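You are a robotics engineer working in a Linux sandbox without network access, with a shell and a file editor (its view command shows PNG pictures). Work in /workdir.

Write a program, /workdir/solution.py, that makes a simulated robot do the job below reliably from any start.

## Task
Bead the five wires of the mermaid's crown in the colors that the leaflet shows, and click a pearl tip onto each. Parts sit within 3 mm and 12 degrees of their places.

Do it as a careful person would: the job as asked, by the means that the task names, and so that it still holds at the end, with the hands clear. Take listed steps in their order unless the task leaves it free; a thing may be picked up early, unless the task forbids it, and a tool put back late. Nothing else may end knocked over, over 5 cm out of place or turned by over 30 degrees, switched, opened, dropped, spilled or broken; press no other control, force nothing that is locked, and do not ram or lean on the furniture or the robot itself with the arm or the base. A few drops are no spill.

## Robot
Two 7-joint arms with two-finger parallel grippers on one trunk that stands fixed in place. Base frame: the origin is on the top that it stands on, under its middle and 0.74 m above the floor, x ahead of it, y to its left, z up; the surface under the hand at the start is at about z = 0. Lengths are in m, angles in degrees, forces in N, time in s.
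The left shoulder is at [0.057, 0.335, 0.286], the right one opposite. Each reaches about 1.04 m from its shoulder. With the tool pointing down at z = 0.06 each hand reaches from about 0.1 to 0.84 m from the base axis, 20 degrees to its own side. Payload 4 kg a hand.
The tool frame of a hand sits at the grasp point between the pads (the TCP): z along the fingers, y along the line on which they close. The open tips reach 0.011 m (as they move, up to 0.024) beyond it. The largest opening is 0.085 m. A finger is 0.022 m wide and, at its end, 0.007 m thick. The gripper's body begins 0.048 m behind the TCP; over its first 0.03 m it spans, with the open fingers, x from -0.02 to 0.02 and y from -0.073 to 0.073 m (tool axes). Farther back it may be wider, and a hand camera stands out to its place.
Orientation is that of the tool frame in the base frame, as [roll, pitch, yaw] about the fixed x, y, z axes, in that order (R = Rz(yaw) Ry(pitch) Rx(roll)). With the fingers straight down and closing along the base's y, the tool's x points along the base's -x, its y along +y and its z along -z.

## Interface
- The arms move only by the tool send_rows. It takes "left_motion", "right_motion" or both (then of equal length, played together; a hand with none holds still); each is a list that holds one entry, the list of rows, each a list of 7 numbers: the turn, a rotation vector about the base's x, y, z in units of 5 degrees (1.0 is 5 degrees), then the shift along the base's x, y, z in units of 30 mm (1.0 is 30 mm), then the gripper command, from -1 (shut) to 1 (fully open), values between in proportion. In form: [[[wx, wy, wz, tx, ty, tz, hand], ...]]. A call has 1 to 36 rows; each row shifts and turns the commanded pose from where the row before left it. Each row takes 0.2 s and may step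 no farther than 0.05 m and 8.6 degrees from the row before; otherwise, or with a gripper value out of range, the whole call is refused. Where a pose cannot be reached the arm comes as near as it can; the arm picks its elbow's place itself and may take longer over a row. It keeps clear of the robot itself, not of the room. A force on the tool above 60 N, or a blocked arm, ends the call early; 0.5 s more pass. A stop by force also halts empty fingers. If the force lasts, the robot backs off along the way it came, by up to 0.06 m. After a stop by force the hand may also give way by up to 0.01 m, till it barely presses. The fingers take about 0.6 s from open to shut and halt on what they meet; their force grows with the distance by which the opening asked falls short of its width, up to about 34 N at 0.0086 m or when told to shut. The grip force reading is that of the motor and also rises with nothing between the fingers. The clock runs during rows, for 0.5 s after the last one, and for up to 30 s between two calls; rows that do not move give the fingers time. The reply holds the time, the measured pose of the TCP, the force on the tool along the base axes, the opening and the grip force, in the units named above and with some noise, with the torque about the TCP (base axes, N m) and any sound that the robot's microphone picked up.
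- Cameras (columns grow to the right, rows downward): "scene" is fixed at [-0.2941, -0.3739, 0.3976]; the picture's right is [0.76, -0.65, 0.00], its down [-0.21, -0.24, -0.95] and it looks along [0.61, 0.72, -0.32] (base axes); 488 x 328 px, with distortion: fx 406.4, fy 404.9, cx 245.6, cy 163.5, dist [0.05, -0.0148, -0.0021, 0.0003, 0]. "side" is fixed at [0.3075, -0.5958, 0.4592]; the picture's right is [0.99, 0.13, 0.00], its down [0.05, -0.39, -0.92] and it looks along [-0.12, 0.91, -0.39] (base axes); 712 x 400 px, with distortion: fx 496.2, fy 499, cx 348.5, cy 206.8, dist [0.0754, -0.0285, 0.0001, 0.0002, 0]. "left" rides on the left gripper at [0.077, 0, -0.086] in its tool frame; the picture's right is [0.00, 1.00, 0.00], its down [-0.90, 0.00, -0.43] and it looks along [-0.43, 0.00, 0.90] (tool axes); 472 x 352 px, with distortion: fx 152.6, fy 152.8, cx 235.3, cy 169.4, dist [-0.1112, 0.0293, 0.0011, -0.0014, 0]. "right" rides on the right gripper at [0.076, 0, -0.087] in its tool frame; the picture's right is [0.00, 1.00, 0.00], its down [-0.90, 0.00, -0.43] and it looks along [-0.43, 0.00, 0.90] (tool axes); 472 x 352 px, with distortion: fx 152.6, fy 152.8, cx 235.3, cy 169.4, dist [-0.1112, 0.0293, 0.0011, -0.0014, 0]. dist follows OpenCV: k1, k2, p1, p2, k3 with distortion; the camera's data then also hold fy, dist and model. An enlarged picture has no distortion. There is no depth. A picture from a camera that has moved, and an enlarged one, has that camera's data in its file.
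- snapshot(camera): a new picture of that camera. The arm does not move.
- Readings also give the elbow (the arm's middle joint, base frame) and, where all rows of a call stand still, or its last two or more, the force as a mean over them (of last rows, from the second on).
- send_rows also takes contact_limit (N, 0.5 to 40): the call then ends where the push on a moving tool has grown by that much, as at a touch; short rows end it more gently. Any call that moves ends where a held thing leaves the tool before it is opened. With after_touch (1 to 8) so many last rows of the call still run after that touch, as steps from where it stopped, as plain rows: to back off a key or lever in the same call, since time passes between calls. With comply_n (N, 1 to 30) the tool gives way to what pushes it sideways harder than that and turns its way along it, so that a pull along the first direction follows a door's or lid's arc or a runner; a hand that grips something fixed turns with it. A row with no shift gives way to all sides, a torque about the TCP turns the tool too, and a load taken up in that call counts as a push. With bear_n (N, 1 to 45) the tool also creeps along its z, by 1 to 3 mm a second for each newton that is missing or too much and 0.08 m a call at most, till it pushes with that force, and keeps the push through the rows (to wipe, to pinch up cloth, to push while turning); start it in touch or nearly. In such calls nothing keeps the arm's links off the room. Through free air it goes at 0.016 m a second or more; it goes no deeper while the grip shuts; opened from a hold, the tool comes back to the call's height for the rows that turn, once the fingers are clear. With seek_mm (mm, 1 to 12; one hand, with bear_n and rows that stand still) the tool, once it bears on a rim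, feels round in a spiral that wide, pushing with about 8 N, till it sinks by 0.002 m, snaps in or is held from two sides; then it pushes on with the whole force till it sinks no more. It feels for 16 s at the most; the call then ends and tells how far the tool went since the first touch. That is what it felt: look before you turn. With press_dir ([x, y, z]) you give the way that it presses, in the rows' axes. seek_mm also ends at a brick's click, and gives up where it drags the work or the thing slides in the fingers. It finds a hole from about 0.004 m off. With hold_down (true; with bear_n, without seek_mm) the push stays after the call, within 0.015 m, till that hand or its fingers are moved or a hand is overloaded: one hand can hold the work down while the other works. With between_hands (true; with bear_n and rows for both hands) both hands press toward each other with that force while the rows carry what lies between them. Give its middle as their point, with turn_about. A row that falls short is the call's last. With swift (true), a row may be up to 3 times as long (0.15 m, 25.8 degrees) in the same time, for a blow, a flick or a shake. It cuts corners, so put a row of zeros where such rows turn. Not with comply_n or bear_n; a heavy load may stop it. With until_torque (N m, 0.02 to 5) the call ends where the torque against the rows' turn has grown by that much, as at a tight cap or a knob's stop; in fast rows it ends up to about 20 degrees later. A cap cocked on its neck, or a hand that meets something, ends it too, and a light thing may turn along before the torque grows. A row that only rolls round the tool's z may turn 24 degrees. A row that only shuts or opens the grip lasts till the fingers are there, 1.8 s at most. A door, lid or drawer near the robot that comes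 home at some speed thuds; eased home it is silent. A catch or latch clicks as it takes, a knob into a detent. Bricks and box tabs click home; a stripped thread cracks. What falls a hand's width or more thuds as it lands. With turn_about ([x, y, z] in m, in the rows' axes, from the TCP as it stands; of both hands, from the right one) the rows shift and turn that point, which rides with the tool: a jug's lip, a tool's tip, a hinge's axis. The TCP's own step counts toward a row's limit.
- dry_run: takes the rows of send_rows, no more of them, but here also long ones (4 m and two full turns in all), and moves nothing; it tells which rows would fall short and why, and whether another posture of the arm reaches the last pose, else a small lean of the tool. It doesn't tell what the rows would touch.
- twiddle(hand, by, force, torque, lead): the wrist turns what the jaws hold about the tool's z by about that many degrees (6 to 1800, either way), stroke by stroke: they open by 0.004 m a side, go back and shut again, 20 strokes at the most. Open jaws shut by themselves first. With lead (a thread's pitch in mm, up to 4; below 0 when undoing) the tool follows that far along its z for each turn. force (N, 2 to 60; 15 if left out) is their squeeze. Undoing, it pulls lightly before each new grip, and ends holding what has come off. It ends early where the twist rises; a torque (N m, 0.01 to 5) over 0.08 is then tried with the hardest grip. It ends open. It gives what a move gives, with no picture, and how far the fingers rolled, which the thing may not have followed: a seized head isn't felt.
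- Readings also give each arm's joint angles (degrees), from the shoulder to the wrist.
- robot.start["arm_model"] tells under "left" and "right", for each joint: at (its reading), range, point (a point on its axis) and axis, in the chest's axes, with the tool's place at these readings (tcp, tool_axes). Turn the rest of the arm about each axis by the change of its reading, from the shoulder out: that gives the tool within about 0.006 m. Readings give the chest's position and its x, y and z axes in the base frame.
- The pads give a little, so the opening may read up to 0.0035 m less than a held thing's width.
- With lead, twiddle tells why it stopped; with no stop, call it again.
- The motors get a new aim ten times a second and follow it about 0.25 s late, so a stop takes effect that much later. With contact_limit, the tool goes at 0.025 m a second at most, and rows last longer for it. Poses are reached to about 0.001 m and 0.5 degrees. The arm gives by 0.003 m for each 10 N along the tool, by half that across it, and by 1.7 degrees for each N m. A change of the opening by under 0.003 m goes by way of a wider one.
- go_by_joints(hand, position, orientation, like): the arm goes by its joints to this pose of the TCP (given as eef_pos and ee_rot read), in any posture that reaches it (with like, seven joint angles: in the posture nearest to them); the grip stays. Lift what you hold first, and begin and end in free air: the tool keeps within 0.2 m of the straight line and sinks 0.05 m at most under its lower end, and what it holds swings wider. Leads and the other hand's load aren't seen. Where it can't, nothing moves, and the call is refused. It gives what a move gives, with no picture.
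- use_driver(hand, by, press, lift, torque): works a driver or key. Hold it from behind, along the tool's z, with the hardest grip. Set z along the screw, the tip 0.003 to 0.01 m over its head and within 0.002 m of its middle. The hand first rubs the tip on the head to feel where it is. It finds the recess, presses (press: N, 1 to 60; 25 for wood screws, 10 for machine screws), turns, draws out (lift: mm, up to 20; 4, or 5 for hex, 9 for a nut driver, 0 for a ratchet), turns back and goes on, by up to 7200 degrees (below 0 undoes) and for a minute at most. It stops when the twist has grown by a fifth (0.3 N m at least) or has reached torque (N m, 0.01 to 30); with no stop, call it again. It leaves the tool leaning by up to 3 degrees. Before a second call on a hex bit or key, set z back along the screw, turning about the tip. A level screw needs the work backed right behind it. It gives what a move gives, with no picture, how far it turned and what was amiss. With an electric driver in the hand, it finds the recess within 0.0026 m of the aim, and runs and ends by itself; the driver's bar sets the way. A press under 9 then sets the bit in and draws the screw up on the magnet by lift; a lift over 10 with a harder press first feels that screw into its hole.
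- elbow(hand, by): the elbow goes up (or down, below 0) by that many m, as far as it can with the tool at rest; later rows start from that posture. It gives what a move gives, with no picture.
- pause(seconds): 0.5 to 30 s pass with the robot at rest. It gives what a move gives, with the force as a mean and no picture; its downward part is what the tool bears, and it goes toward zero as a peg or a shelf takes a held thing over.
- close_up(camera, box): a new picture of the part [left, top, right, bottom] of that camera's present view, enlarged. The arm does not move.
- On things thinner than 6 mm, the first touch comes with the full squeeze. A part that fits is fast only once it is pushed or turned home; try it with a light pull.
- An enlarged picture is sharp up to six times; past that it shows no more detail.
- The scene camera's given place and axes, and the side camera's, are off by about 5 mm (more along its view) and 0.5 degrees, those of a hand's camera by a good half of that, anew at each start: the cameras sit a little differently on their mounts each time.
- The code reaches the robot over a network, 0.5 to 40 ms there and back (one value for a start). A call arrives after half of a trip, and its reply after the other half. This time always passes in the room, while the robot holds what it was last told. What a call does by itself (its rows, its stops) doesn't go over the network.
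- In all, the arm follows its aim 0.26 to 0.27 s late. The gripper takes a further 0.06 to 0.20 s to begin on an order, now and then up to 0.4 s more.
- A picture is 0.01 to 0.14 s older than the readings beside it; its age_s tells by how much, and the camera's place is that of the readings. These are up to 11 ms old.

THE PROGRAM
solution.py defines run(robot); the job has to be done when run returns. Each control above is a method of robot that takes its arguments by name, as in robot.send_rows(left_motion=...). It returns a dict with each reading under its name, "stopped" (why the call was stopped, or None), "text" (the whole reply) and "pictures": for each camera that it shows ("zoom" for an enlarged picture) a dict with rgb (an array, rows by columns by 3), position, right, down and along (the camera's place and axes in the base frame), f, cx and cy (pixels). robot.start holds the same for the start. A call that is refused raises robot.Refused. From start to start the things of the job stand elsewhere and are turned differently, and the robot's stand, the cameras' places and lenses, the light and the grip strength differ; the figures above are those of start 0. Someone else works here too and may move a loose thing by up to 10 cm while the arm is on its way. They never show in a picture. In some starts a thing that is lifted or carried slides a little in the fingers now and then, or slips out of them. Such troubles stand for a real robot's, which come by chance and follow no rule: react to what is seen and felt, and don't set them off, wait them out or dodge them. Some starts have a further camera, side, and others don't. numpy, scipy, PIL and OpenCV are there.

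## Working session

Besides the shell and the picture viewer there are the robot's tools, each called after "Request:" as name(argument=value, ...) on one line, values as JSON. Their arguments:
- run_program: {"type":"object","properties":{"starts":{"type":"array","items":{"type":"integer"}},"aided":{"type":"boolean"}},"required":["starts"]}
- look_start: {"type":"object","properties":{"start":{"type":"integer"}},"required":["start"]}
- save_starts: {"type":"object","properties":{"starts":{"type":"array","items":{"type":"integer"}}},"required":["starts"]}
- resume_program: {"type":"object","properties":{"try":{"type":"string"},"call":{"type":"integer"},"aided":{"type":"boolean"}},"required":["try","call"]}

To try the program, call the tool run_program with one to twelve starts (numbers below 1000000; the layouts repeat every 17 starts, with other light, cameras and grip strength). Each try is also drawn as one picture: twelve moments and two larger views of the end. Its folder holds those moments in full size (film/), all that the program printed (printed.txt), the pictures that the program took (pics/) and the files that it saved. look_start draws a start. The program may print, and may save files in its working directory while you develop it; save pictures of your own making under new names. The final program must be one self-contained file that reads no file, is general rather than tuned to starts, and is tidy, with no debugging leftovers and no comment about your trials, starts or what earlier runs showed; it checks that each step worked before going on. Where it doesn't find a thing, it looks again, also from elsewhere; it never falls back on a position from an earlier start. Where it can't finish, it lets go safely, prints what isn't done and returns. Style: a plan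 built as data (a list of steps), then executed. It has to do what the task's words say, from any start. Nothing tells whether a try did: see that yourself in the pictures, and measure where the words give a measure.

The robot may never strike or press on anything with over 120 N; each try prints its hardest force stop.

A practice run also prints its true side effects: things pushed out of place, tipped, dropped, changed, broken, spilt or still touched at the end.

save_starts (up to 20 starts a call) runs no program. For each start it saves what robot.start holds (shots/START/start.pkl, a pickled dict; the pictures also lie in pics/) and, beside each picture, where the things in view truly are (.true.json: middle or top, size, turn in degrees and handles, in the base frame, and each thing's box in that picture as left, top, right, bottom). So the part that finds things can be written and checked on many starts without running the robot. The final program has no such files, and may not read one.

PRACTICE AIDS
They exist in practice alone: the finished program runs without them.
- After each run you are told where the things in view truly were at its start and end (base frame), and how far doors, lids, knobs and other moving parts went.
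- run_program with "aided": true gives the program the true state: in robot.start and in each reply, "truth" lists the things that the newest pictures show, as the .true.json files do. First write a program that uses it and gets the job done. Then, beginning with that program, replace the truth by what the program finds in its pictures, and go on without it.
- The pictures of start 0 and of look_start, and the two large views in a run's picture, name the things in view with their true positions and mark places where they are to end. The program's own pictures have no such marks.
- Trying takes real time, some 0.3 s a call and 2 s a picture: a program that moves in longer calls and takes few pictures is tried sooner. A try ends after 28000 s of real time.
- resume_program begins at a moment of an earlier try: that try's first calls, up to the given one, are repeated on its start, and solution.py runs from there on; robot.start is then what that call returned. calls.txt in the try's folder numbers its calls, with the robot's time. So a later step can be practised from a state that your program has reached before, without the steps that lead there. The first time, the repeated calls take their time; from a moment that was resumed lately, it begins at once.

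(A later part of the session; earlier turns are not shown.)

```bash
cd /workdir && cat src/h_job.py src/i_run.py
```

```text
# ---------------------------------------------------------------- doing the job

LOOKOUTS = [Pose(0.3, y, 0.4, 0, 0) for y in (0.08, 0.28, -0.12)]
CROWN_VIEWS = [(0, 0, 0.15), (-80, 15, 0.13), (-80, -10, 0.09), (0, -20, 0.09), (0, 30, 0.09),
               (80, 0, 0.09), (80, 20, 0.15)]
TILES = lattice([0.19, -0.19], [0.17, -0.02, -0.21], [0.0])[:, [1, 0, 2]]
PROBES = np.array([(0, 0), (0, 0), (-1.6, 0), (1.6, 0), (0, 1.6), (0, -1.6), (3, 0), (-3, 0)]) * MM


class Job:
    """The steps of the job.  One arm works at a time while the other waits high up."""

    def __init__(self, robot):
        self.arms = self.left, self.right = Arm(robot, "left"), Arm(robot, "right")
        self.room = Room(self.arms)
        self.planner = Planner(self.room)
        self.pattern, self.doubts, self.last_place = [], [], None

    @property
    def holder(self):
        return next((arm for arm in self.arms if arm.held), None)

    # ---- getting about

    def travel(self, arm, goal):
        """Go to a pose by a clear route, with the other arm parked; False if there is none."""
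        if self.planner.busy not in (None, arm):
            self.park(self.planner.busy)
        self.planner.busy = arm
        obstacles = self.room.obstacles(other_than=arm)
        for legs in obstacles.hops(arm, arm.pose, goal)[:2]:
            if obstacles.joints_after(arm, arm.joints, legs, 0.07) is not None and arm.can_follow(legs):
                arm.follow(legs)
                return True
        up, down = obstacles.leap(arm, goal) or (None, None)
        if down is None:
            return False
        if up:
            arm.follow(up)
        try:
            arm.swing_to(down[0][0])
        except arm.robot.Refused:
            return False
        if not arm.can_follow(down):
            return False
        arm.follow(down)
        return True

    def take_first(self, moves, purpose):
        """Go to the hover of the first move that can be reached, and return that move."""
        failed = []
        for move in islice(moves, 60):
            if all(move.arm is not other.arm or move.hover.remoteness(other.hover) > 0.025 for other in failed):
                if not move.arm.held:
                    move.arm.width = move.width
                if self.travel(move.arm, move.hover):
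                    return move
                failed.append(move)
        raise Mishap(f"there is no clear way to {purpose}")

    def park(self, arm):
        self.planner.busy = arm
        for swing in (-12, -25) if arm is self.left else (0, 12):
            if self.travel(arm, Pose(*(arm.shoulder + 0.36 * heading(swing))[:2], 0.66, swing, 45)):
                self.planner.busy = None
                return
        raise Mishap(f"the {arm.side} arm finds no way back")

    def raise_arms(self):
        """Both hands go up and towards the middle before they turn, as walls may be near."""
        for arm, swing in ((self.right, 0), (self.left, -12)):
            arm.follow([[arm.pose, arm.pose._replace(z=max(arm.pose.z, 0.4))]])
            twist = np.clip(arm.polar(arm.pose)[2], -150, 150)
            arm.swing_to(Pose(*(arm.shoulder + 0.34 * heading(swing))[:2], 0.4, swing + twist, 0))
        self.park(self.right)

    def withdraw(self):
        """Put down whatever is still held and take the hands well away."""
        if self.holder:
            self.put_aside(self.holder)
        if self.planner.busy:
            self.park(self.planner.busy)

    # ---- finding things

    def calibrate(self, arm, near):
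        """Measure the crown from several sides, which also sets the arm's camera right."""
        middle = np.array([near[0], near[1], 0.05])
        between_pads = np.array([0, 0, 17 * MM])
        sight, views = unit(between_pads - arm.mount.origin), []
        for twist, pitch, far in CROWN_VIEWS:
            pose = Pose.placing(between_pads + far * sight, middle, bearing(middle - arm.shoulder) + twist, pitch)
            if arm.strain(pose) < np.inf and self.travel(arm, pose):
                views.append(arm.look(middle, (0.13 + far) / 0.06))
        found = measure_crown(views, middle) if len(views) > 2 else None
        if found and found.score > 0.6:
            self.room.crown = found.frame
            arm.mount, arm.calibrated = arm.mount.nudged(found.mount_change), True
        return arm.calibrated

    def find_crown(self):
        views = []
        for lookout in LOOKOUTS:
            if self.travel(self.left, lookout):
                views.append(self.left.look_wide())
                near = spot_crown(views)
                if near is not None:
                    self.room.wall = find_wall(views[-1], near) or self.room.wall
                    self.room.leaflet = find_leaflet(views[-1], near).frame
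                    if self.calibrate(self.left, near):
                        return
        raise Mishap("the crown is not to be seen")

    def view_leaflet(self, aside):
        """Find the leaflet and the wall; returns a view of the leaflet, or None."""
        crown = self.room.crown.origin
        if not self.travel(self.left, Pose(crown[0] + 0.05, crown[1] - 0.03 + aside, 0.38, 0, 25)):
            return None
        wide = self.left.look_wide()
        self.room.wall = find_wall(wide, crown) or self.room.wall
        found = find_leaflet(wide, crown)
        close = self.left.look(found.frame.outer([0, PANEL[1], 0]), 2.0)
        found = refine_leaflet([wide, close], found.frame)
        if found.score < 0.4:
            return None
        self.room.leaflet = found.frame
        return close

    def read_leaflet(self):
        for aside in (0.0, -0.05, 0.05):
            view = self.view_leaflet(aside)
            if view:
                leaflet = self.room.leaflet
                views = [self.left.look(panel_points(leaflet, panel, 0.01).mean((0, 1)), 4.0) if aside else view
                         for panel in BEAD_PANELS]
                self.pattern = read_pattern([new_beads(view, leaflet, panel)
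                                             for view, panel in zip(views, BEAD_PANELS)])
                if self.pattern:
                    return
        raise Mishap("the leaflet cannot be read")

    def survey(self, point, floors=(0.0, STAND_HEIGHT, CUSHION_HEIGHT)):
        """Look down on the table round a point and note what lies there."""
        arm = self.take_first(self.planner.overlooks(point), "look over the table").arm
        for aside in (-0.1, 0.1):
            self.room.take_in(arm.look(np.array([point[0], point[1] + aside, 0]), 4.5), arm.white, floors)

    def survey_table(self):
        for tile in TILES:
            if tile[1] < 0 and not (self.right.calibrated or self.calibrate(self.right, self.room.crown.origin)):
                raise Mishap("the right hand's camera does not see the crown")
            self.survey(self.room.crown.origin + tile, floors=[0.0])

    def seek(self, kind):
        """The likeliest part of a kind; the table is searched again if none is known."""
        def doubts(part):
            return sum(apart(part.middle, place) < 0.012 for place in self.doubts)

        def trust(part):
            arm = self.planner.busy
            return part.score - 0.2 * doubts(part) - (0.4 * apart(part.middle, arm.shoulder) if arm else 0)

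        shifts = [(0, 0, 0), (0.08, 0.09, 0), (-0.07, -0.09, 0)]
        places = (self.room.crown.origin + shift + tile for shift in shifts for tile in TILES)
        while not (known := [part for part in self.room.parts if part.kind is kind and doubts(part) < 4]):
            place = next(places, None)
            if place is None:
                raise Trouble(f"no {kind.name} is to be found")
            with suppress(Mishap):
                self.survey(place)
        return max(known, key=trust)

    def look_closely(self, arm, point, earlier, obstacles):
        self.take_first(self.planner.vantages(arm, point, earlier, obstacles), "look closely")
        return arm.look(point)

    def inspect(self, arm, part):
        """Measure a loose part from two sides, or three if that leaves doubt."""
        obstacles, views = self.room.obstacles(but=part), []
        for enough in (np.inf, 0.55, 0.42):
            views.append(self.look_closely(arm, part.middle, views, obstacles))
            if len(views) > 1:
                found = measure_part(views, part)
                coloured = [kind_by_colour(view, found.middle, arm.white) is part.kind for view in views]
                if found.score > enough and any(coloured):
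                    part.frame = found.frame
                    return
                if found.score < 0.3:
                    break
        raise Mishap(f"the {part.kind.name} is not where it was")

    def check_hold(self, arm):
        found = measure_held(arm.look(arm.tool.outer(arm.held.middle)), arm.tool, arm.held)
        if found.score < 0.33:
            raise Mishap(f"the {found.kind.name} does not show between the fingertips")
        arm.held = found

    def check_crown(self, arm, point):
        view = arm.look(point, 3.0)
        view.cover(arm.own_bulk())
        self.room.crown = track_crown(view, self.room.crown, self.room.stacks) or self.room.crown

    def sits_on(self, wire, kind):
        """Whether a part is seen on a wire, right on top of those that were there before."""
        arm, views = self.planner.busy, []
        shifts = lattice(span(1.5 * MM, 0.5 * MM), span(1.5 * MM, 0.5 * MM), span(1.5 * MM, 0.5 * MM))
        while len(views) < 3:
            middle = self.room.on_wire(wire, self.room.stack_height(wire) + kind.height / 2)
            if views or np.linalg.norm(arm.pose.tcp - middle) > 0.12 or apart(arm.pose, middle) > 0.03:
                self.take_first(self.planner.vantages(arm, middle, views, self.room.obstacles(bare_wire=wire)),
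                                "look at the wire")
                self.check_crown(arm, middle)
                middle = self.room.on_wire(wire, self.room.stack_height(wire) + kind.height / 2)
            views.append(arm.look(middle))
            found = settle_part(views[-1:], Part(kind, Frame(middle, np.eye(3))), shifts, [0.5 * MM] * 3 + [3, 3, 10])
            if found.score > 0.42 and kind_by_colour(views[-1], found.middle, arm.white) is kind:
                return True
        return False

    # ---- handling parts

    def fetch(self, kind, wire):
        """Pick up a part of a kind; False if the grip is only good for moving it."""
        part = self.seek(kind)
        self.last_place = part.middle
        self.doubts.append(part.middle)
        likely = next(self.planner.grasps(part, wire), None)
        handy = min(self.arms, key=lambda arm: abs(apart(arm.shoulder, part.middle) - 0.4))
        self.inspect(likely.arm if likely else handy, part)
        grasp = self.take_first(self.planner.grasps(part, wire), f"the {kind.name}")
        arm = grasp.arm
        self.planner.failed_grasps.append(grasp.pose)
        arm.settle(grasp.hover)
        if arm.feel_towards(grasp.pose, 4):
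            arm.move(arm.pose.raised(MM))
            if arm.pose.z - grasp.pose.z > MAT_HEIGHT + 2 * MM:
                raise Mishap(f"the fingers met something on the way to the {kind.name}")
        middle = arm.tool.inner(part.middle) * [1, 0, 1]
        arm.set_width(0)
        excess = arm.opening - thickness(grasp.held)
        if arm.opening < 8 * MM or excess > 3 * MM:
            arm.set_width(max(grasp.width, arm.opening + 4 * MM))
            raise Mishap(f"the fingers did not close on the {kind.name}")
        self.room.parts.remove(part)
        arm.held, arm.grip = Part(kind, Frame(middle, grasp.held.frame.axes)), arm.opening
        arm.move(grasp.hover)
        self.doubts.pop()
        self.planner.failed_grasps.pop()
        return not grasp.rough and excess > -3 * MM

    def bring(self, arm, wire):
        """Carry the held part over its wire, or over a free spot if it needs a better grip."""
        spots = self.planner.resting_places(wire, arm.pose)
        for _ in range(5):
            self.check_hold(arm)
            end = self.room.on_wire(wire, WIRE_LENGTHS[wire])
            if np.linalg.norm(arm.tool.outer(arm.held.middle) - end) < HEADROOM + 0.025:
                self.check_crown(arm, end)
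            outlets = self.planner.outlets(arm, arm.held, wire, arm.pose, self.room.obstacles(), spots)
            move = next(outlets, None)
            if move and arm.pose.remoteness(move.hover) < 0.016:
                return move
            self.take_first(chain([move] if move else [], outlets), f"put down the {arm.held.kind.name}")
        raise Mishap(f"the {arm.held.kind.name} does not keep still in the fingers")

    def let_go(self, move):
        """Open the fingers and go back up; returns the part as it was left."""
        arm = move.arm
        part, arm.held, arm.grip = arm.held.carried_by(arm.tool), None, None
        self.last_place = part.middle
        arm.set_width(move.width)
        arm.move(arm.pose._replace(z=max(move.hover.z - 8 * MM, arm.pose.z + 0.03)))
        return part

    def set_down(self, move):
        arm = move.arm
        arm.settle(move.hover)
        if not arm.feel_towards(move.pose.raised(8 * MM), 3, 4 * MM):
            arm.feel_towards(move.pose.raised(-2 * MM), 3, 1.2 * MM)
        if arm.stopped:
            arm.move(arm.pose.raised(MM))
        part = self.let_go(move)
        self.room.parts.append(replace(part, score=2.0) if part.tilt > 30
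                               else Part(part.kind, Frame(part.middle, np.eye(3)), 2.0))

    def put_aside(self, arm):
        """Empty the hand just over a free spot, also if the part is wedged higher up in it."""
        spots = self.planner.resting_places(len(WIRE_FEET) // 2, arm.pose)
        moves = self.planner.set_downs(arm, arm.held, arm.pose, self.room.obstacles(), spots)
        self.set_down(self.take_first(moves, "a free spot"))

    @staticmethod
    def slide_on(move):
        """Lower a bead along its wire; False if it meets the wire's end instead."""
        move.arm.feel_towards(move.pose, 6)
        return move.arm.pose.z < move.hover.z - HEADROOM - 7 * MM

    @staticmethod
    def click_on(move):
        """Press a pearl tip onto its wire; True if it clicks, or is home and withstands a light pull."""
        arm = move.arm
        for force in (14, 24):
            arm.feel_towards(move.pose.raised(-18 * MM), force, 1.5 * MM)
            if "snap" in arm.report:
                return True
            if not arm.stopped or arm.pose.z > move.pose.z + WIRE_END - 1.5 * MM:
                return False
        return abs(arm.pose.z - move.pose.z) < 2 * MM and arm.feel_towards(arm.pose.raised(4 * MM), 2.5, MM)

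    def put_on(self, move, probe):
        """Put the held part on its wire, a little to one side if asked; False if it does not go on."""
        arm = move.arm
        aside = turn([0, 0, move.pose.yaw]) @ [*probe, 0]
        go_on = self.click_on if arm.held.kind is PEARL_TIP else self.slide_on
        arm.settle(move.hover.shifted(aside).raised(7 * MM - HEADROOM))
        try:
            if not go_on(move._replace(pose=move.pose.shifted(aside))):
                arm.move(arm.pose._replace(z=move.hover.z))
                return False
        except Mishap as mishap:
            print(f"On the wire, {mishap}.")
        self.let_go(move)
        return True

    def thread(self, arm, wire):
        """Put the held part on its wire; False if it has to be set down for a better grip."""
        for probe in PROBES:
            move = self.bring(arm, wire)
            if not move.onto_wire:
                self.set_down(move)
                return False
            if self.put_on(move, probe):
                return True
        raise Mishap(f"the {arm.held.kind.name} does not go onto wire {wire + 1}")

    def deliver(self, wire, kind):
        """Get a part to its wire, by way of the table if it needs another grip or the other hand."""
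        for _ in range(5):
            if self.holder:
                self.put_aside(self.holder)
            if self.fetch(kind, wire) and self.thread(self.holder, wire):
                return
        raise Mishap(f"the {kind.name} is not to be had in a good grip")

    def mount(self, wire, kind):
        """Put a part on a wire, unless an earlier attempt has left it there after all."""
        left_there = self.last_place is not None and apart(self.last_place, self.room.on_wire(wire, 0)) < 0.02
        if not (left_there and self.sits_on(wire, kind)):
            self.deliver(wire, kind)
            if not self.sits_on(wire, kind):
                raise Mishap(f"the {kind.name} is not on wire {wire + 1}")
        self.room.stacks[wire].append(kind)
        self.last_place = None

    def recover(self):
        """After a mishap: get the fingers clear and empty, and see anew what lies where."""
        arm, place = self.planner.busy, self.last_place
        if arm and arm.held:
            place = self.last_place = arm.tool.outer(arm.held.middle)
        if arm and arm.pose.z < 0.12:
            arm.move(arm.pose.raised(0.025))
        if self.holder:
            self.put_aside(self.holder)
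            self.survey(self.last_place)
            self.last_place = place
        if place is not None:
            self.survey(place)


# ---------------------------------------------------------------- the plan

ATTEMPTS = 8


class Step(NamedTuple):
    """A method of the job, and the wire and the kind of part that it is about, if any."""
    action: str
    wire: int = None
    kind: Kind = None

    def __str__(self):
        words = self.action.replace("_", " ")
        return words if self.wire is None else f"{words} a {self.kind.name} on wire {self.wire + 1}"


PREPARATION = [Step("raise_arms"), Step("find_crown"), Step("read_leaflet"), Step("survey_table")]
ENDING = [Step("withdraw")]


def assembly(pattern):
    """The leaflet's beads, layer by layer, and then a pearl tip for each wire."""
    tips = [(wire, PEARL_TIP) for wire in range(len(WIRE_FEET))]
    return [Step("mount", wire, kind) for wire, kind in pattern + tips]


def attempt(robot, job, step):
    """Do a step, trying again after mishaps; False if it cannot be done."""
    for _ in range(ATTEMPTS):
        try:
            getattr(job, step.action)(*(value for value in step[1:] if value is not None))
            return True
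        except (Mishap, robot.Refused) as mishap:
            print(f"Mishap in '{step}': {mishap}.")
            with suppress(Mishap, robot.Refused):
                job.recover()
        except Trouble as trouble:
            print(f"Giving up '{step}': {trouble}.")
            break
    return False


def execute(robot, job, plan):
    """Do the steps in order, except those that build on a failed one; returns what is not done."""
    undone = []
    for step in plan:
        blocked = any(failed.wire in (None, step.wire) for failed in undone)
        if blocked or not attempt(robot, job, step):
            undone.append(step)
    return undone


def run(robot):
    job = Job(robot)
    undone = execute(robot, job, PREPARATION)
    undone += ["bead the crown"] if undone else execute(robot, job, assembly(job.pattern))
    undone += execute(robot, job, ENDING)
    print("Not done: " + "; ".join(map(str, undone)) + "." if undone else "The crown is finished.")
```

```bash
cd /workdir && cat src/c_crown.py src/e_arm.py
```

```text
# ---------------------------------------------------------------- the crown
# Its frame lies in the middle of the band, level with the wires' collars, x to the middle wire.

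COLLAR_HEIGHT, COLLAR_RADIUS = 40 * MM, 5.65 * MM
BAND_TOP, BAND_INSIDE, BAND_OUTSIDE = -2.2 * MM, 49.65 * MM, 52.35 * MM
STAND_RADIUS, STAND_HEIGHT, CUSHION_HEIGHT = 67.5 * MM, 20 * MM, 35 * MM
BRACKETS = np.array([[0, 79, 0], [0, -79, 0]]) * MM
WIRE_FEET = 51.05 * MM * heading(38.0 * np.arange(-2, 3))
WIRE_LENGTHS = np.array([22, 48, 56, 48, 22]) * MM
WIRE_RADIUS, WIRE_END = 1.33 * MM, 8 * MM


def wire_outline(eye, length, stack):
    """A wire that stands at the origin: its collar or its topmost part, and what is bare of it."""
    away, covered = bearing(-eye), sum(kind.height for kind in stack)
    if stack:
        middle = (covered - stack[-1].height / 2) * UP
        points, tangents = stack[-1].outline(eye - middle)
        pieces = [(points[:64:3] + middle, tangents[:64:3])]
    else:
        pieces = [ring(COLLAR_RADIUS, 0, away + np.r_[-100:-25:10, 30:101:10])]
    if covered < length:
        end, across = (length - MM) * UP, heading(away + 90)
        axes = np.array([across, unit(np.cross(end - eye, across)), UP])
        points, tangents = ring(WIRE_RADIUS, 0, np.arange(15, 170, 25.0))
        pieces.append((end + points @ axes, tangents @ axes))
        if hypot(*eye[:2]) > 0.15 * (eye[2] - length):
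            pieces += [line(side + (covered + 3 * MM) * UP, side + end, int((length - covered) / (2 * MM)))
                       for side in (WIRE_RADIUS * across, -WIRE_RADIUS * across)]
    return joined(pieces)


def crown_outline(eye, stacks=((),) * len(WIRE_FEET)):
    pieces = []
    for foot, length, stack in zip(WIRE_FEET, WIRE_LENGTHS, stacks):
        points, tangents = wire_outline(eye - foot, length, stack)
        pieces.append((points + foot, tangents))
    angles = np.arange(0, 360, 3.0)
    points = BAND_INSIDE * heading(angles)
    bare = np.linalg.norm(points[:, None] - WIRE_FEET, axis=2).min(1) > 9 * MM
    facing = ((eye - points) * heading(angles)).sum(1)
    pieces.append(ring(BAND_INSIDE, BAND_TOP, angles[bare & (facing > 5 * MM)]))
    pieces.append(ring(BAND_OUTSIDE, BAND_TOP, angles[bare & (facing < -5 * MM)]))
    return joined(pieces)


def spot_crown(views):
    """Roughly where a warm-coloured ring lies round a dark velvet middle, or None."""
    cell = 4 * MM
    xs, ys = np.arange(0.0, 0.7, cell), np.arange(-0.7, 0.7, cell)
    plane = lattice(xs, ys, [0.025]).reshape(len(xs), len(ys), 3)
    across, along = np.meshgrid(span(0.07, cell), span(0.07, cell))
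    radius = np.hypot(across, along)
    masks = [radius < 0.03] + [(radius > 0.048) & (radius < 0.064) & (a * across > 0) & (b * along > 0)
                               for a, b in product((-1, 1), repeat=2)]
    total = 0
    for view in views:
        red, _, blue = cv2.split(view.sample(view.rgb.astype(np.float32), view.project(plane)))
        warmth = (red - blue) / (red + blue + 10)
        middle, *quarters = (cv2.filter2D(warmth, -1, mask / mask.sum()) for mask in masks)
        total = total + np.maximum(np.sort(quarters, axis=0)[:2].mean(0) - middle, 0) ** 2
    best = np.unravel_index(np.argmax(total), total.shape)
    return plane[best] if total[best] > 0.2 ** 2 else None


def measure_crown(views, near):
    """Fit the crown and the error of the camera's mount to views from several sides."""
    start = np.array([near[0], near[1], COLLAR_HEIGHT])
    coarse, fine = (lattice(span(reach, step), span(reach, step), [0.0])
                    for reach, step in ((20 * MM, 1.5 * MM), (8 * MM, 0.75 * MM)))
    band = Frame(start, np.eye(3))
    middles = [start + scan([view], lambda eye: ring(51 * MM, BAND_TOP, np.arange(0, 360, 5.0)),
                            band, coarse)[0] for view in views]
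    nearby = lattice(span(2 * MM, MM), span(2 * MM, MM), [0.0])
    yaw = max(np.arange(0, 360, 2.0), key=lambda yaw: sum(
        scan([view], crown_outline, Frame(middle, turn([0, 0, yaw])), nearby)[1]
        for view, middle in zip(views[:3], middles)))
    frame = Frame(np.median(middles, axis=0), turn([0, 0, yaw]))
    shifts = [scan([view], crown_outline, frame, fine)[0] for view in views]
    leeway = [0.01, 0.01, MM, 0, 0, 3] + [3 * MM] * 3 + [0.4] * 3
    return fit(views, crown_outline, frame, leeway, (6, 5, 4, 3, 2, 2), shifts)


def track_crown(view, crown, stacks):
    """The crown as it stands now, for it can turn and has some play on its stand; None if unclear."""
    outline = partial(crown_outline, stacks=stacks)
    shifts = lattice(span(1.5 * MM, 0.5 * MM), span(1.5 * MM, 0.5 * MM), [0.0])
    trials = []
    for yaw in span(24, 0.75):
        axes = crown.axes @ turn([0, 0, yaw])
        shift, score = scan([view], outline, Frame(crown.origin, axes), shifts)
        trials.append((score - 0.001 * abs(yaw), Frame(crown.origin + shift, axes)))
    found = fit([view], outline, max(trials, key=lambda trial: trial[0])[1], [MM, MM, 0, 0, 0, 1], (3, 2, 2))
    points = found.frame.outer(outline(found.frame.inner(view.camera.origin))[0])
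    shown = view.sample(view.open, view.project(points)[None]).mean()
    return found.frame if shown > 0.15 and found.score > 0.4 * shown else None


# ---------------------------------------------------------------- the arms

UPPER_ARM, FOREARM, WRIST, SHOULDER_HEIGHT, ELBOW_RADIUS = 0.4208, 0.3143, 0.31, 0.286, 0.07
WRIST_RANGE, GREATEST_TWIST, GREATEST_BEND = (0.258, 0.722), 135, 112
FULL_OPENING, FINGER_END, PAD_HALF = 0.085, 24 * MM, 11 * MM


class Trouble(Exception):
    """A step cannot be done."""


class Mishap(Exception):
    """Something did not go as planned, but the step can be tried again."""


@lru_cache
def hand_balls(width):
    """Balls (x, y, z, radius) in the tool's frame that cover the hand at an opening."""
    half = width / 2 / MM
    finger = [(x, half + radius, z, radius)
              for z, radius, xs in ((20.5, 3.5, (-8, 0, 8)), (14, 4.5, (-7, 0, 7)),
                                    (6, 6.5, (-5, 5)), (-4, 9, (-3, 3))) for x in xs]
    finger += [(0, half + 11, -15, 14), (0, half / 2 + 30, -32, 20), (0, half / 4 + 42, -56, 26),
               (0, 15, -68, 25), (58, 28, -150, 32)]
    body = [(x, 0, z, radius) for x, z, radius in ((-41, -96, 22), (-41, -114, 22), (50, -105, 26),
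                                                   (80, -100, 30))]
    body += [(0, 0, z, 48) for z in range(-120, -300, -40)] + [(0, 0, -WRIST / MM, 58)]
    return np.array(finger + [(x, -y, z, radius) for x, y, z, radius in finger] + body) * MM


class Linkage:
    """The joints of an arm and where they put its tool."""

    def __init__(self, model):
        chest = SHOULDER_HEIGHT * UP
        self.known, self.limits = np.array(model["at"]), np.array(model["range"])
        self.points, self.axes = model["point"] + chest, unit(np.array(model["axis"]))
        self.tool = Frame(model["tcp"] + chest, np.array(model["tool_axes"]).T)

    def place(self, joints):
        """The tool's frame, a point on the axis of each joint, and these axes."""
        moved, points, axes = Frame(np.zeros(3), np.eye(3)), [], []
        for point, axis, angle in zip(self.points, self.axes, joints - self.known):
            points.append(moved.outer(point))
            axes.append(moved.axes @ axis)
            rotation = turn(axis * angle)
            moved = moved.carry(Frame(point - rotation @ point, rotation))
        return moved.carry(self.tool), np.array(points), np.array(axes)

    def elbow(self, joints):
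        return self.place(joints)[1][3]

    def allows(self, joints):
        spare = np.minimum(joints - self.limits[:, 0], self.limits[:, 1] - joints)
        return np.all(spare > [12, 3, 12, 1, 12, 1, 12])

    def approach(self, joints, goal):
        """The least change of the joints that brings the tool to a nearby frame, as rows do."""
        for _ in range(2):
            tool, points, axes = self.place(joints)
            slopes = np.hstack([np.cross(axes, tool.origin - points), axes])
            error = np.append(goal.origin - tool.origin, cv2.Rodrigues(goal.axes @ tool.axes.T)[0])
            joints = joints + np.degrees(slopes @ np.linalg.solve(slopes.T @ slopes + 1e-5 * np.eye(6), error))
        return joints

    def posture(self, upper_arm, forearm, goal):
        """The joints for these links in an upright plane, with the wrist turned least."""
        swing = bearing(upper_arm + forearm)
        first, second = (degrees(atan2(link @ heading(swing), link[2])) for link in (upper_arm, forearm))
        joints = np.array([swing * self.axes[0, 2], first, 0, (second - first) % 360, 0, 0, 0])
        straight, _, axes = self.place(joints)
        basis = np.column_stack([np.cross(axes[5], axes[4]), axes[5], axes[4]])
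        rest = basis.T @ goal.axes @ straight.axes.T @ basis
        side = 1 if rest[0, 2] >= 0 else -1
        joints[4:] = np.degrees([atan2(side * rest[1, 2], side * rest[0, 2]),
                                 side * np.arccos(np.clip(rest[2, 2], -1, 1)),
                                 atan2(side * rest[2, 1], -side * rest[2, 0]) * np.sign(axes[6] @ axes[4])])
        return self.approach(joints, goal)


class Arm:
    """One arm with its gripper and its camera."""

    def __init__(self, robot, side):
        self.robot, self.side = robot, side
        self.linkage = Linkage(robot.start["arm_model"][side])
        self.shoulder = np.append(self.linkage.points[0, :2], SHOULDER_HEIGHT)
        self.note(robot.start)
        self.lens = View(robot.start["pictures"][side])
        self.mount = self.tool.relative(self.lens.camera)
        self.white = white_of(self.lens)
        self.width = FULL_OPENING
        self.calibrated = False
        self.held = self.grip = None

    def note(self, reply):
        """Take over the readings of a reply."""
        def reading(name):
            return np.array(reply[f"{self.side}_{name}"], float)

        axes = Rotation.from_euler("xyz", reading("ee_rot"), degrees=True).as_matrix()
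        yaw = bearing(axes[:, 1]) + 90
        pitch = np.degrees(np.arctan2(axes[:, 2] @ heading(yaw), -axes[2, 2]))
        self.tool = Frame(reading("eef_pos"), axes)
        self.pose = Pose(*self.tool.origin, yaw, pitch)
        self.opening, self.elbow = float(reading("opening")), reading("elbow")
        self.joints = reading("joint angles")
        self.stopped, self.report = reply.get("stopped"), reply.get("text", "")

    # ---- what the arm can do

    def wrist(self, pose):
        return pose.tcp - WRIST * tool_axes(pose.yaw, pose.pitch)[:, 2]

    def polar(self, pose):
        """The wrist's distance and bearing from the base, and the tool's yaw from that bearing."""
        wrist = self.wrist(pose) - self.shoulder
        return hypot(*wrist[:2]), bearing(wrist), wrap(pose.yaw - bearing(wrist))

    def elbow_for(self, pose):
        """Where the raised elbow stands in a pose, or None if that is out of reach."""
        wrist = self.wrist(pose) - self.shoulder
        far = np.linalg.norm(wrist)
        if not WRIST_RANGE[0] < far < WRIST_RANGE[1]:
            return None
        rise = np.arcsin(wrist[2] / far) + np.arccos(
            (UPPER_ARM ** 2 + far ** 2 - FOREARM ** 2) / (2 * UPPER_ARM * far))
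        elbow = UPPER_ARM * (np.cos(rise) * heading(bearing(wrist)) + np.sin(rise) * UP)
        straightness = (wrist - elbow) @ pose.frame.axes[:, 2] / FOREARM
        return self.shoulder + elbow if straightness > cos(radians(GREATEST_BEND)) else None

    def strain(self, pose):
        """A cost for working with a twisted wrist or near the ends of the arm's reach."""
        wrist = (self.wrist(pose) - self.shoulder).tolist()
        far, swing = hypot(*wrist), bearing(wrist)
        twist = wrap(pose.yaw - swing)
        spare = min(far - WRIST_RANGE[0], WRIST_RANGE[1] - far)
        if spare < 0 or abs(twist) > GREATEST_TWIST or abs(swing) > 125:
            return np.inf
        return (twist / 150) ** 2 + max(0.0, 1 - spare / 0.025)

    def posture(self, pose):
        elbow = self.elbow_for(pose)
        return self.linkage.posture(elbow - self.shoulder, self.wrist(pose) - elbow, pose.frame)

    def rehearse(self, joints, legs):
        """The joints row by row along some legs, or None if they would whirl or reach a limit."""
        course = [joints]
        for pose in self.paced(legs, 0.02, 4):
            course.append(self.linkage.approach(course[-1], pose.frame))
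            if abs(course[-1] - course[-2]).max() > 12 or not self.linkage.allows(course[-1]):
                return None
        return course

    @staticmethod
    def balls(tool, elbow, width):
        """Balls (x, y, z, radius) that cover the hand and the forearm."""
        hand = hand_balls(round(width, 3))
        forearm = np.linspace([*tool.outer([0, 0, -WRIST]), 0.05], [*elbow, ELBOW_RADIUS], 5)[1:]
        return np.vstack([np.column_stack([tool.outer(hand[:, :3]), hand[:, 3]]), forearm])

    def arc(self, start, goal):
        """Poses from start to goal that swing the wrist round the base."""
        ends = np.array([(*self.polar(pose), pose.pitch, pose.z) for pose in (start, goal)])
        count = 2 + int(np.max(abs(ends[1] - ends[0]) / [0.015, 2, 8, 4, 0.03]))
        poses = []
        for far, swing, twist, pitch, z in np.linspace(*ends, count):
            wrist = self.shoulder + far * heading(swing)
            poses.append(Pose.placing([0, 0, -WRIST], wrist, swing + twist, pitch)._replace(z=z))
        return poses

    def can_follow(self, legs):
        """Ask the robot whether it can go along these legs; next to its body, nearly will do."""
        poses = [pose for leg in legs for pose in leg]
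        picked = [poses[round(i)] for i in np.linspace(0, len(poses) - 1, min(len(poses), 30))]
        answer = self.robot.dry_run(**self.motion(self.rows(picked)))["text"]
        nearly = re.search(r"row (\d+): the arm would meet the robot's body; short by ([\d.]+) m", answer)
        if nearly and not self.held:
            return int(nearly[1]) >= len(picked) - 1 and float(nearly[2]) < 7 * MM
        return "fall short" not in answer

    # ---- moving

    def motion(self, rows):
        return {f"{self.side}_motion": [rows]}

    def rows(self, poses):
        frames = [self.tool] + [pose.frame for pose in poses]
        return [[*map(float, Rotation.from_matrix(b.axes @ a.axes.T).as_rotvec(degrees=True) / 5),
                 *map(float, (b.origin - a.origin) / 0.03), float(2 * self.width / FULL_OPENING - 1)]
                for a, b in zip(frames, frames[1:])]

    @staticmethod
    def paced(legs, pace, turning=7.5):
        """Poses one row apart along some legs, with a gentle start and end to each."""
        poses = []
        for leg in map(np.array, legs):
            leg[:, 3] = np.unwrap(leg[:, 3], period=360)
            steps = np.diff(leg, axis=0)
            length = np.cumsum(np.append(0, np.maximum(np.linalg.norm(steps[:, :3], axis=1) / pace,
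                                                       np.linalg.norm(steps[:, 3:], axis=1) / turning)))
            if length[-1] > 0.01:
                shares = np.r_[0.4, np.ones(int(length[-1] + 0.2)), 0.4] if length[-1] > 0.5 else np.ones(1)
                marks = np.cumsum(shares) / shares.sum() * length[-1]
                poses += [Pose(*values) for values in zip(*(np.interp(marks, length, c) for c in leg.T))]
        return poses

    def command(self, control, **arguments):
        """Use a control that moves the arm; False if it was stopped."""
        self.note(control(**arguments))
        if self.grip and abs(self.opening - self.grip) > 2.5 * MM:
            self.grip = None
            raise Mishap(f"the {self.held.kind.name} has slipped from the fingertips")
        return not self.stopped

    def send(self, rows, **options):
        return all(self.command(self.robot.send_rows, **self.motion(rows[first:first + 36]), **options)
                   for first in range(0, len(rows), 36))

    def follow(self, legs, pace=0.045):
        """Go along the legs and come to rest."""
        poses = self.paced(legs, min(pace, 0.03) if self.held else pace)
        if not self.send(self.rows(poses + [legs[-1][-1]] * 3)):
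            raise Mishap(f"the {self.side} arm was stopped: {self.stopped}")

    def swing_to(self, pose):
        """Go by the joints to a pose in free air, which also sets the posture right."""
        joints = self.posture(pose)
        stages = np.linspace(self.joints, joints, 2 + int(abs(joints - self.joints)[:6].max() / 70))[1:]
        for like, tool in zip(stages, [self.linkage.place(stage)[0] for stage in stages[:-1]] + [pose.frame]):
            angles = Rotation.from_matrix(tool.axes).as_euler("xyz", degrees=True)
            if not self.command(self.robot.go_by_joints, hand=self.side, position=tool.origin.tolist(),
                                orientation=angles.tolist(), like=like.tolist()):
                raise Mishap(f"the {self.side} arm was stopped: {self.stopped}")

    def move(self, goal):
        self.follow([[self.pose, goal]], 0.02)

    def settle(self, goal):
        """Take out what is left of the way to a nearby pose."""
        for tolerance in (0.7 * MM, 1.2 * MM):
            if apart(self.pose, goal) > tolerance or self.pose.remoteness(goal) > 4 * MM:
                self.move(goal)

    def feel_towards(self, goal, limit, pace=2.5 * MM):
        """Go straight to the goal unless the force grows by the limit; True at such a touch."""
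        count = int(np.linalg.norm(goal.tcp - self.pose.tcp) / pace) + 1
        poses = [self.pose.shifted(share * (goal.tcp - self.pose.tcp))
                 for share in np.arange(1, count + 1) / count]
        return not self.send(self.rows(poses), contact_limit=limit)

    def set_width(self, width):
        self.width = width
        self.send([[0.0] * 6 + [float(2 * width / FULL_OPENING - 1)]] * 3)

    # ---- looking

    def look(self, point, zoom=6.0):
        """An enlarged picture round a point."""
        camera = self.tool.carry(self.mount)
        size = np.array(self.lens.rgb.shape[1::-1])
        half = size / zoom / 2
        middle = np.clip(self.lens.project(point, camera), half, size - half)
        box = [int(round(value)) for value in (*(middle - half), *(middle + half))]
        return View(self.robot.close_up(camera=self.side, box=box)["pictures"]["zoom"], camera)

    def look_wide(self):
        picture = self.robot.snapshot(camera=self.side)["pictures"][self.side]
        return View(picture, self.tool.carry(self.mount))

    def own_bulk(self):
        """Balls that cover what the camera sees of the hand and of a held part."""
        balls = hand_balls(round(self.opening, 3))
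        balls = balls[balls[:, 2] > -70 * MM]
        if self.held:
            balls = np.vstack([balls, [*self.held.middle, 10 * MM]])
        return np.column_stack([self.tool.outer(balls[:, :3]), balls[:, 3]])
```

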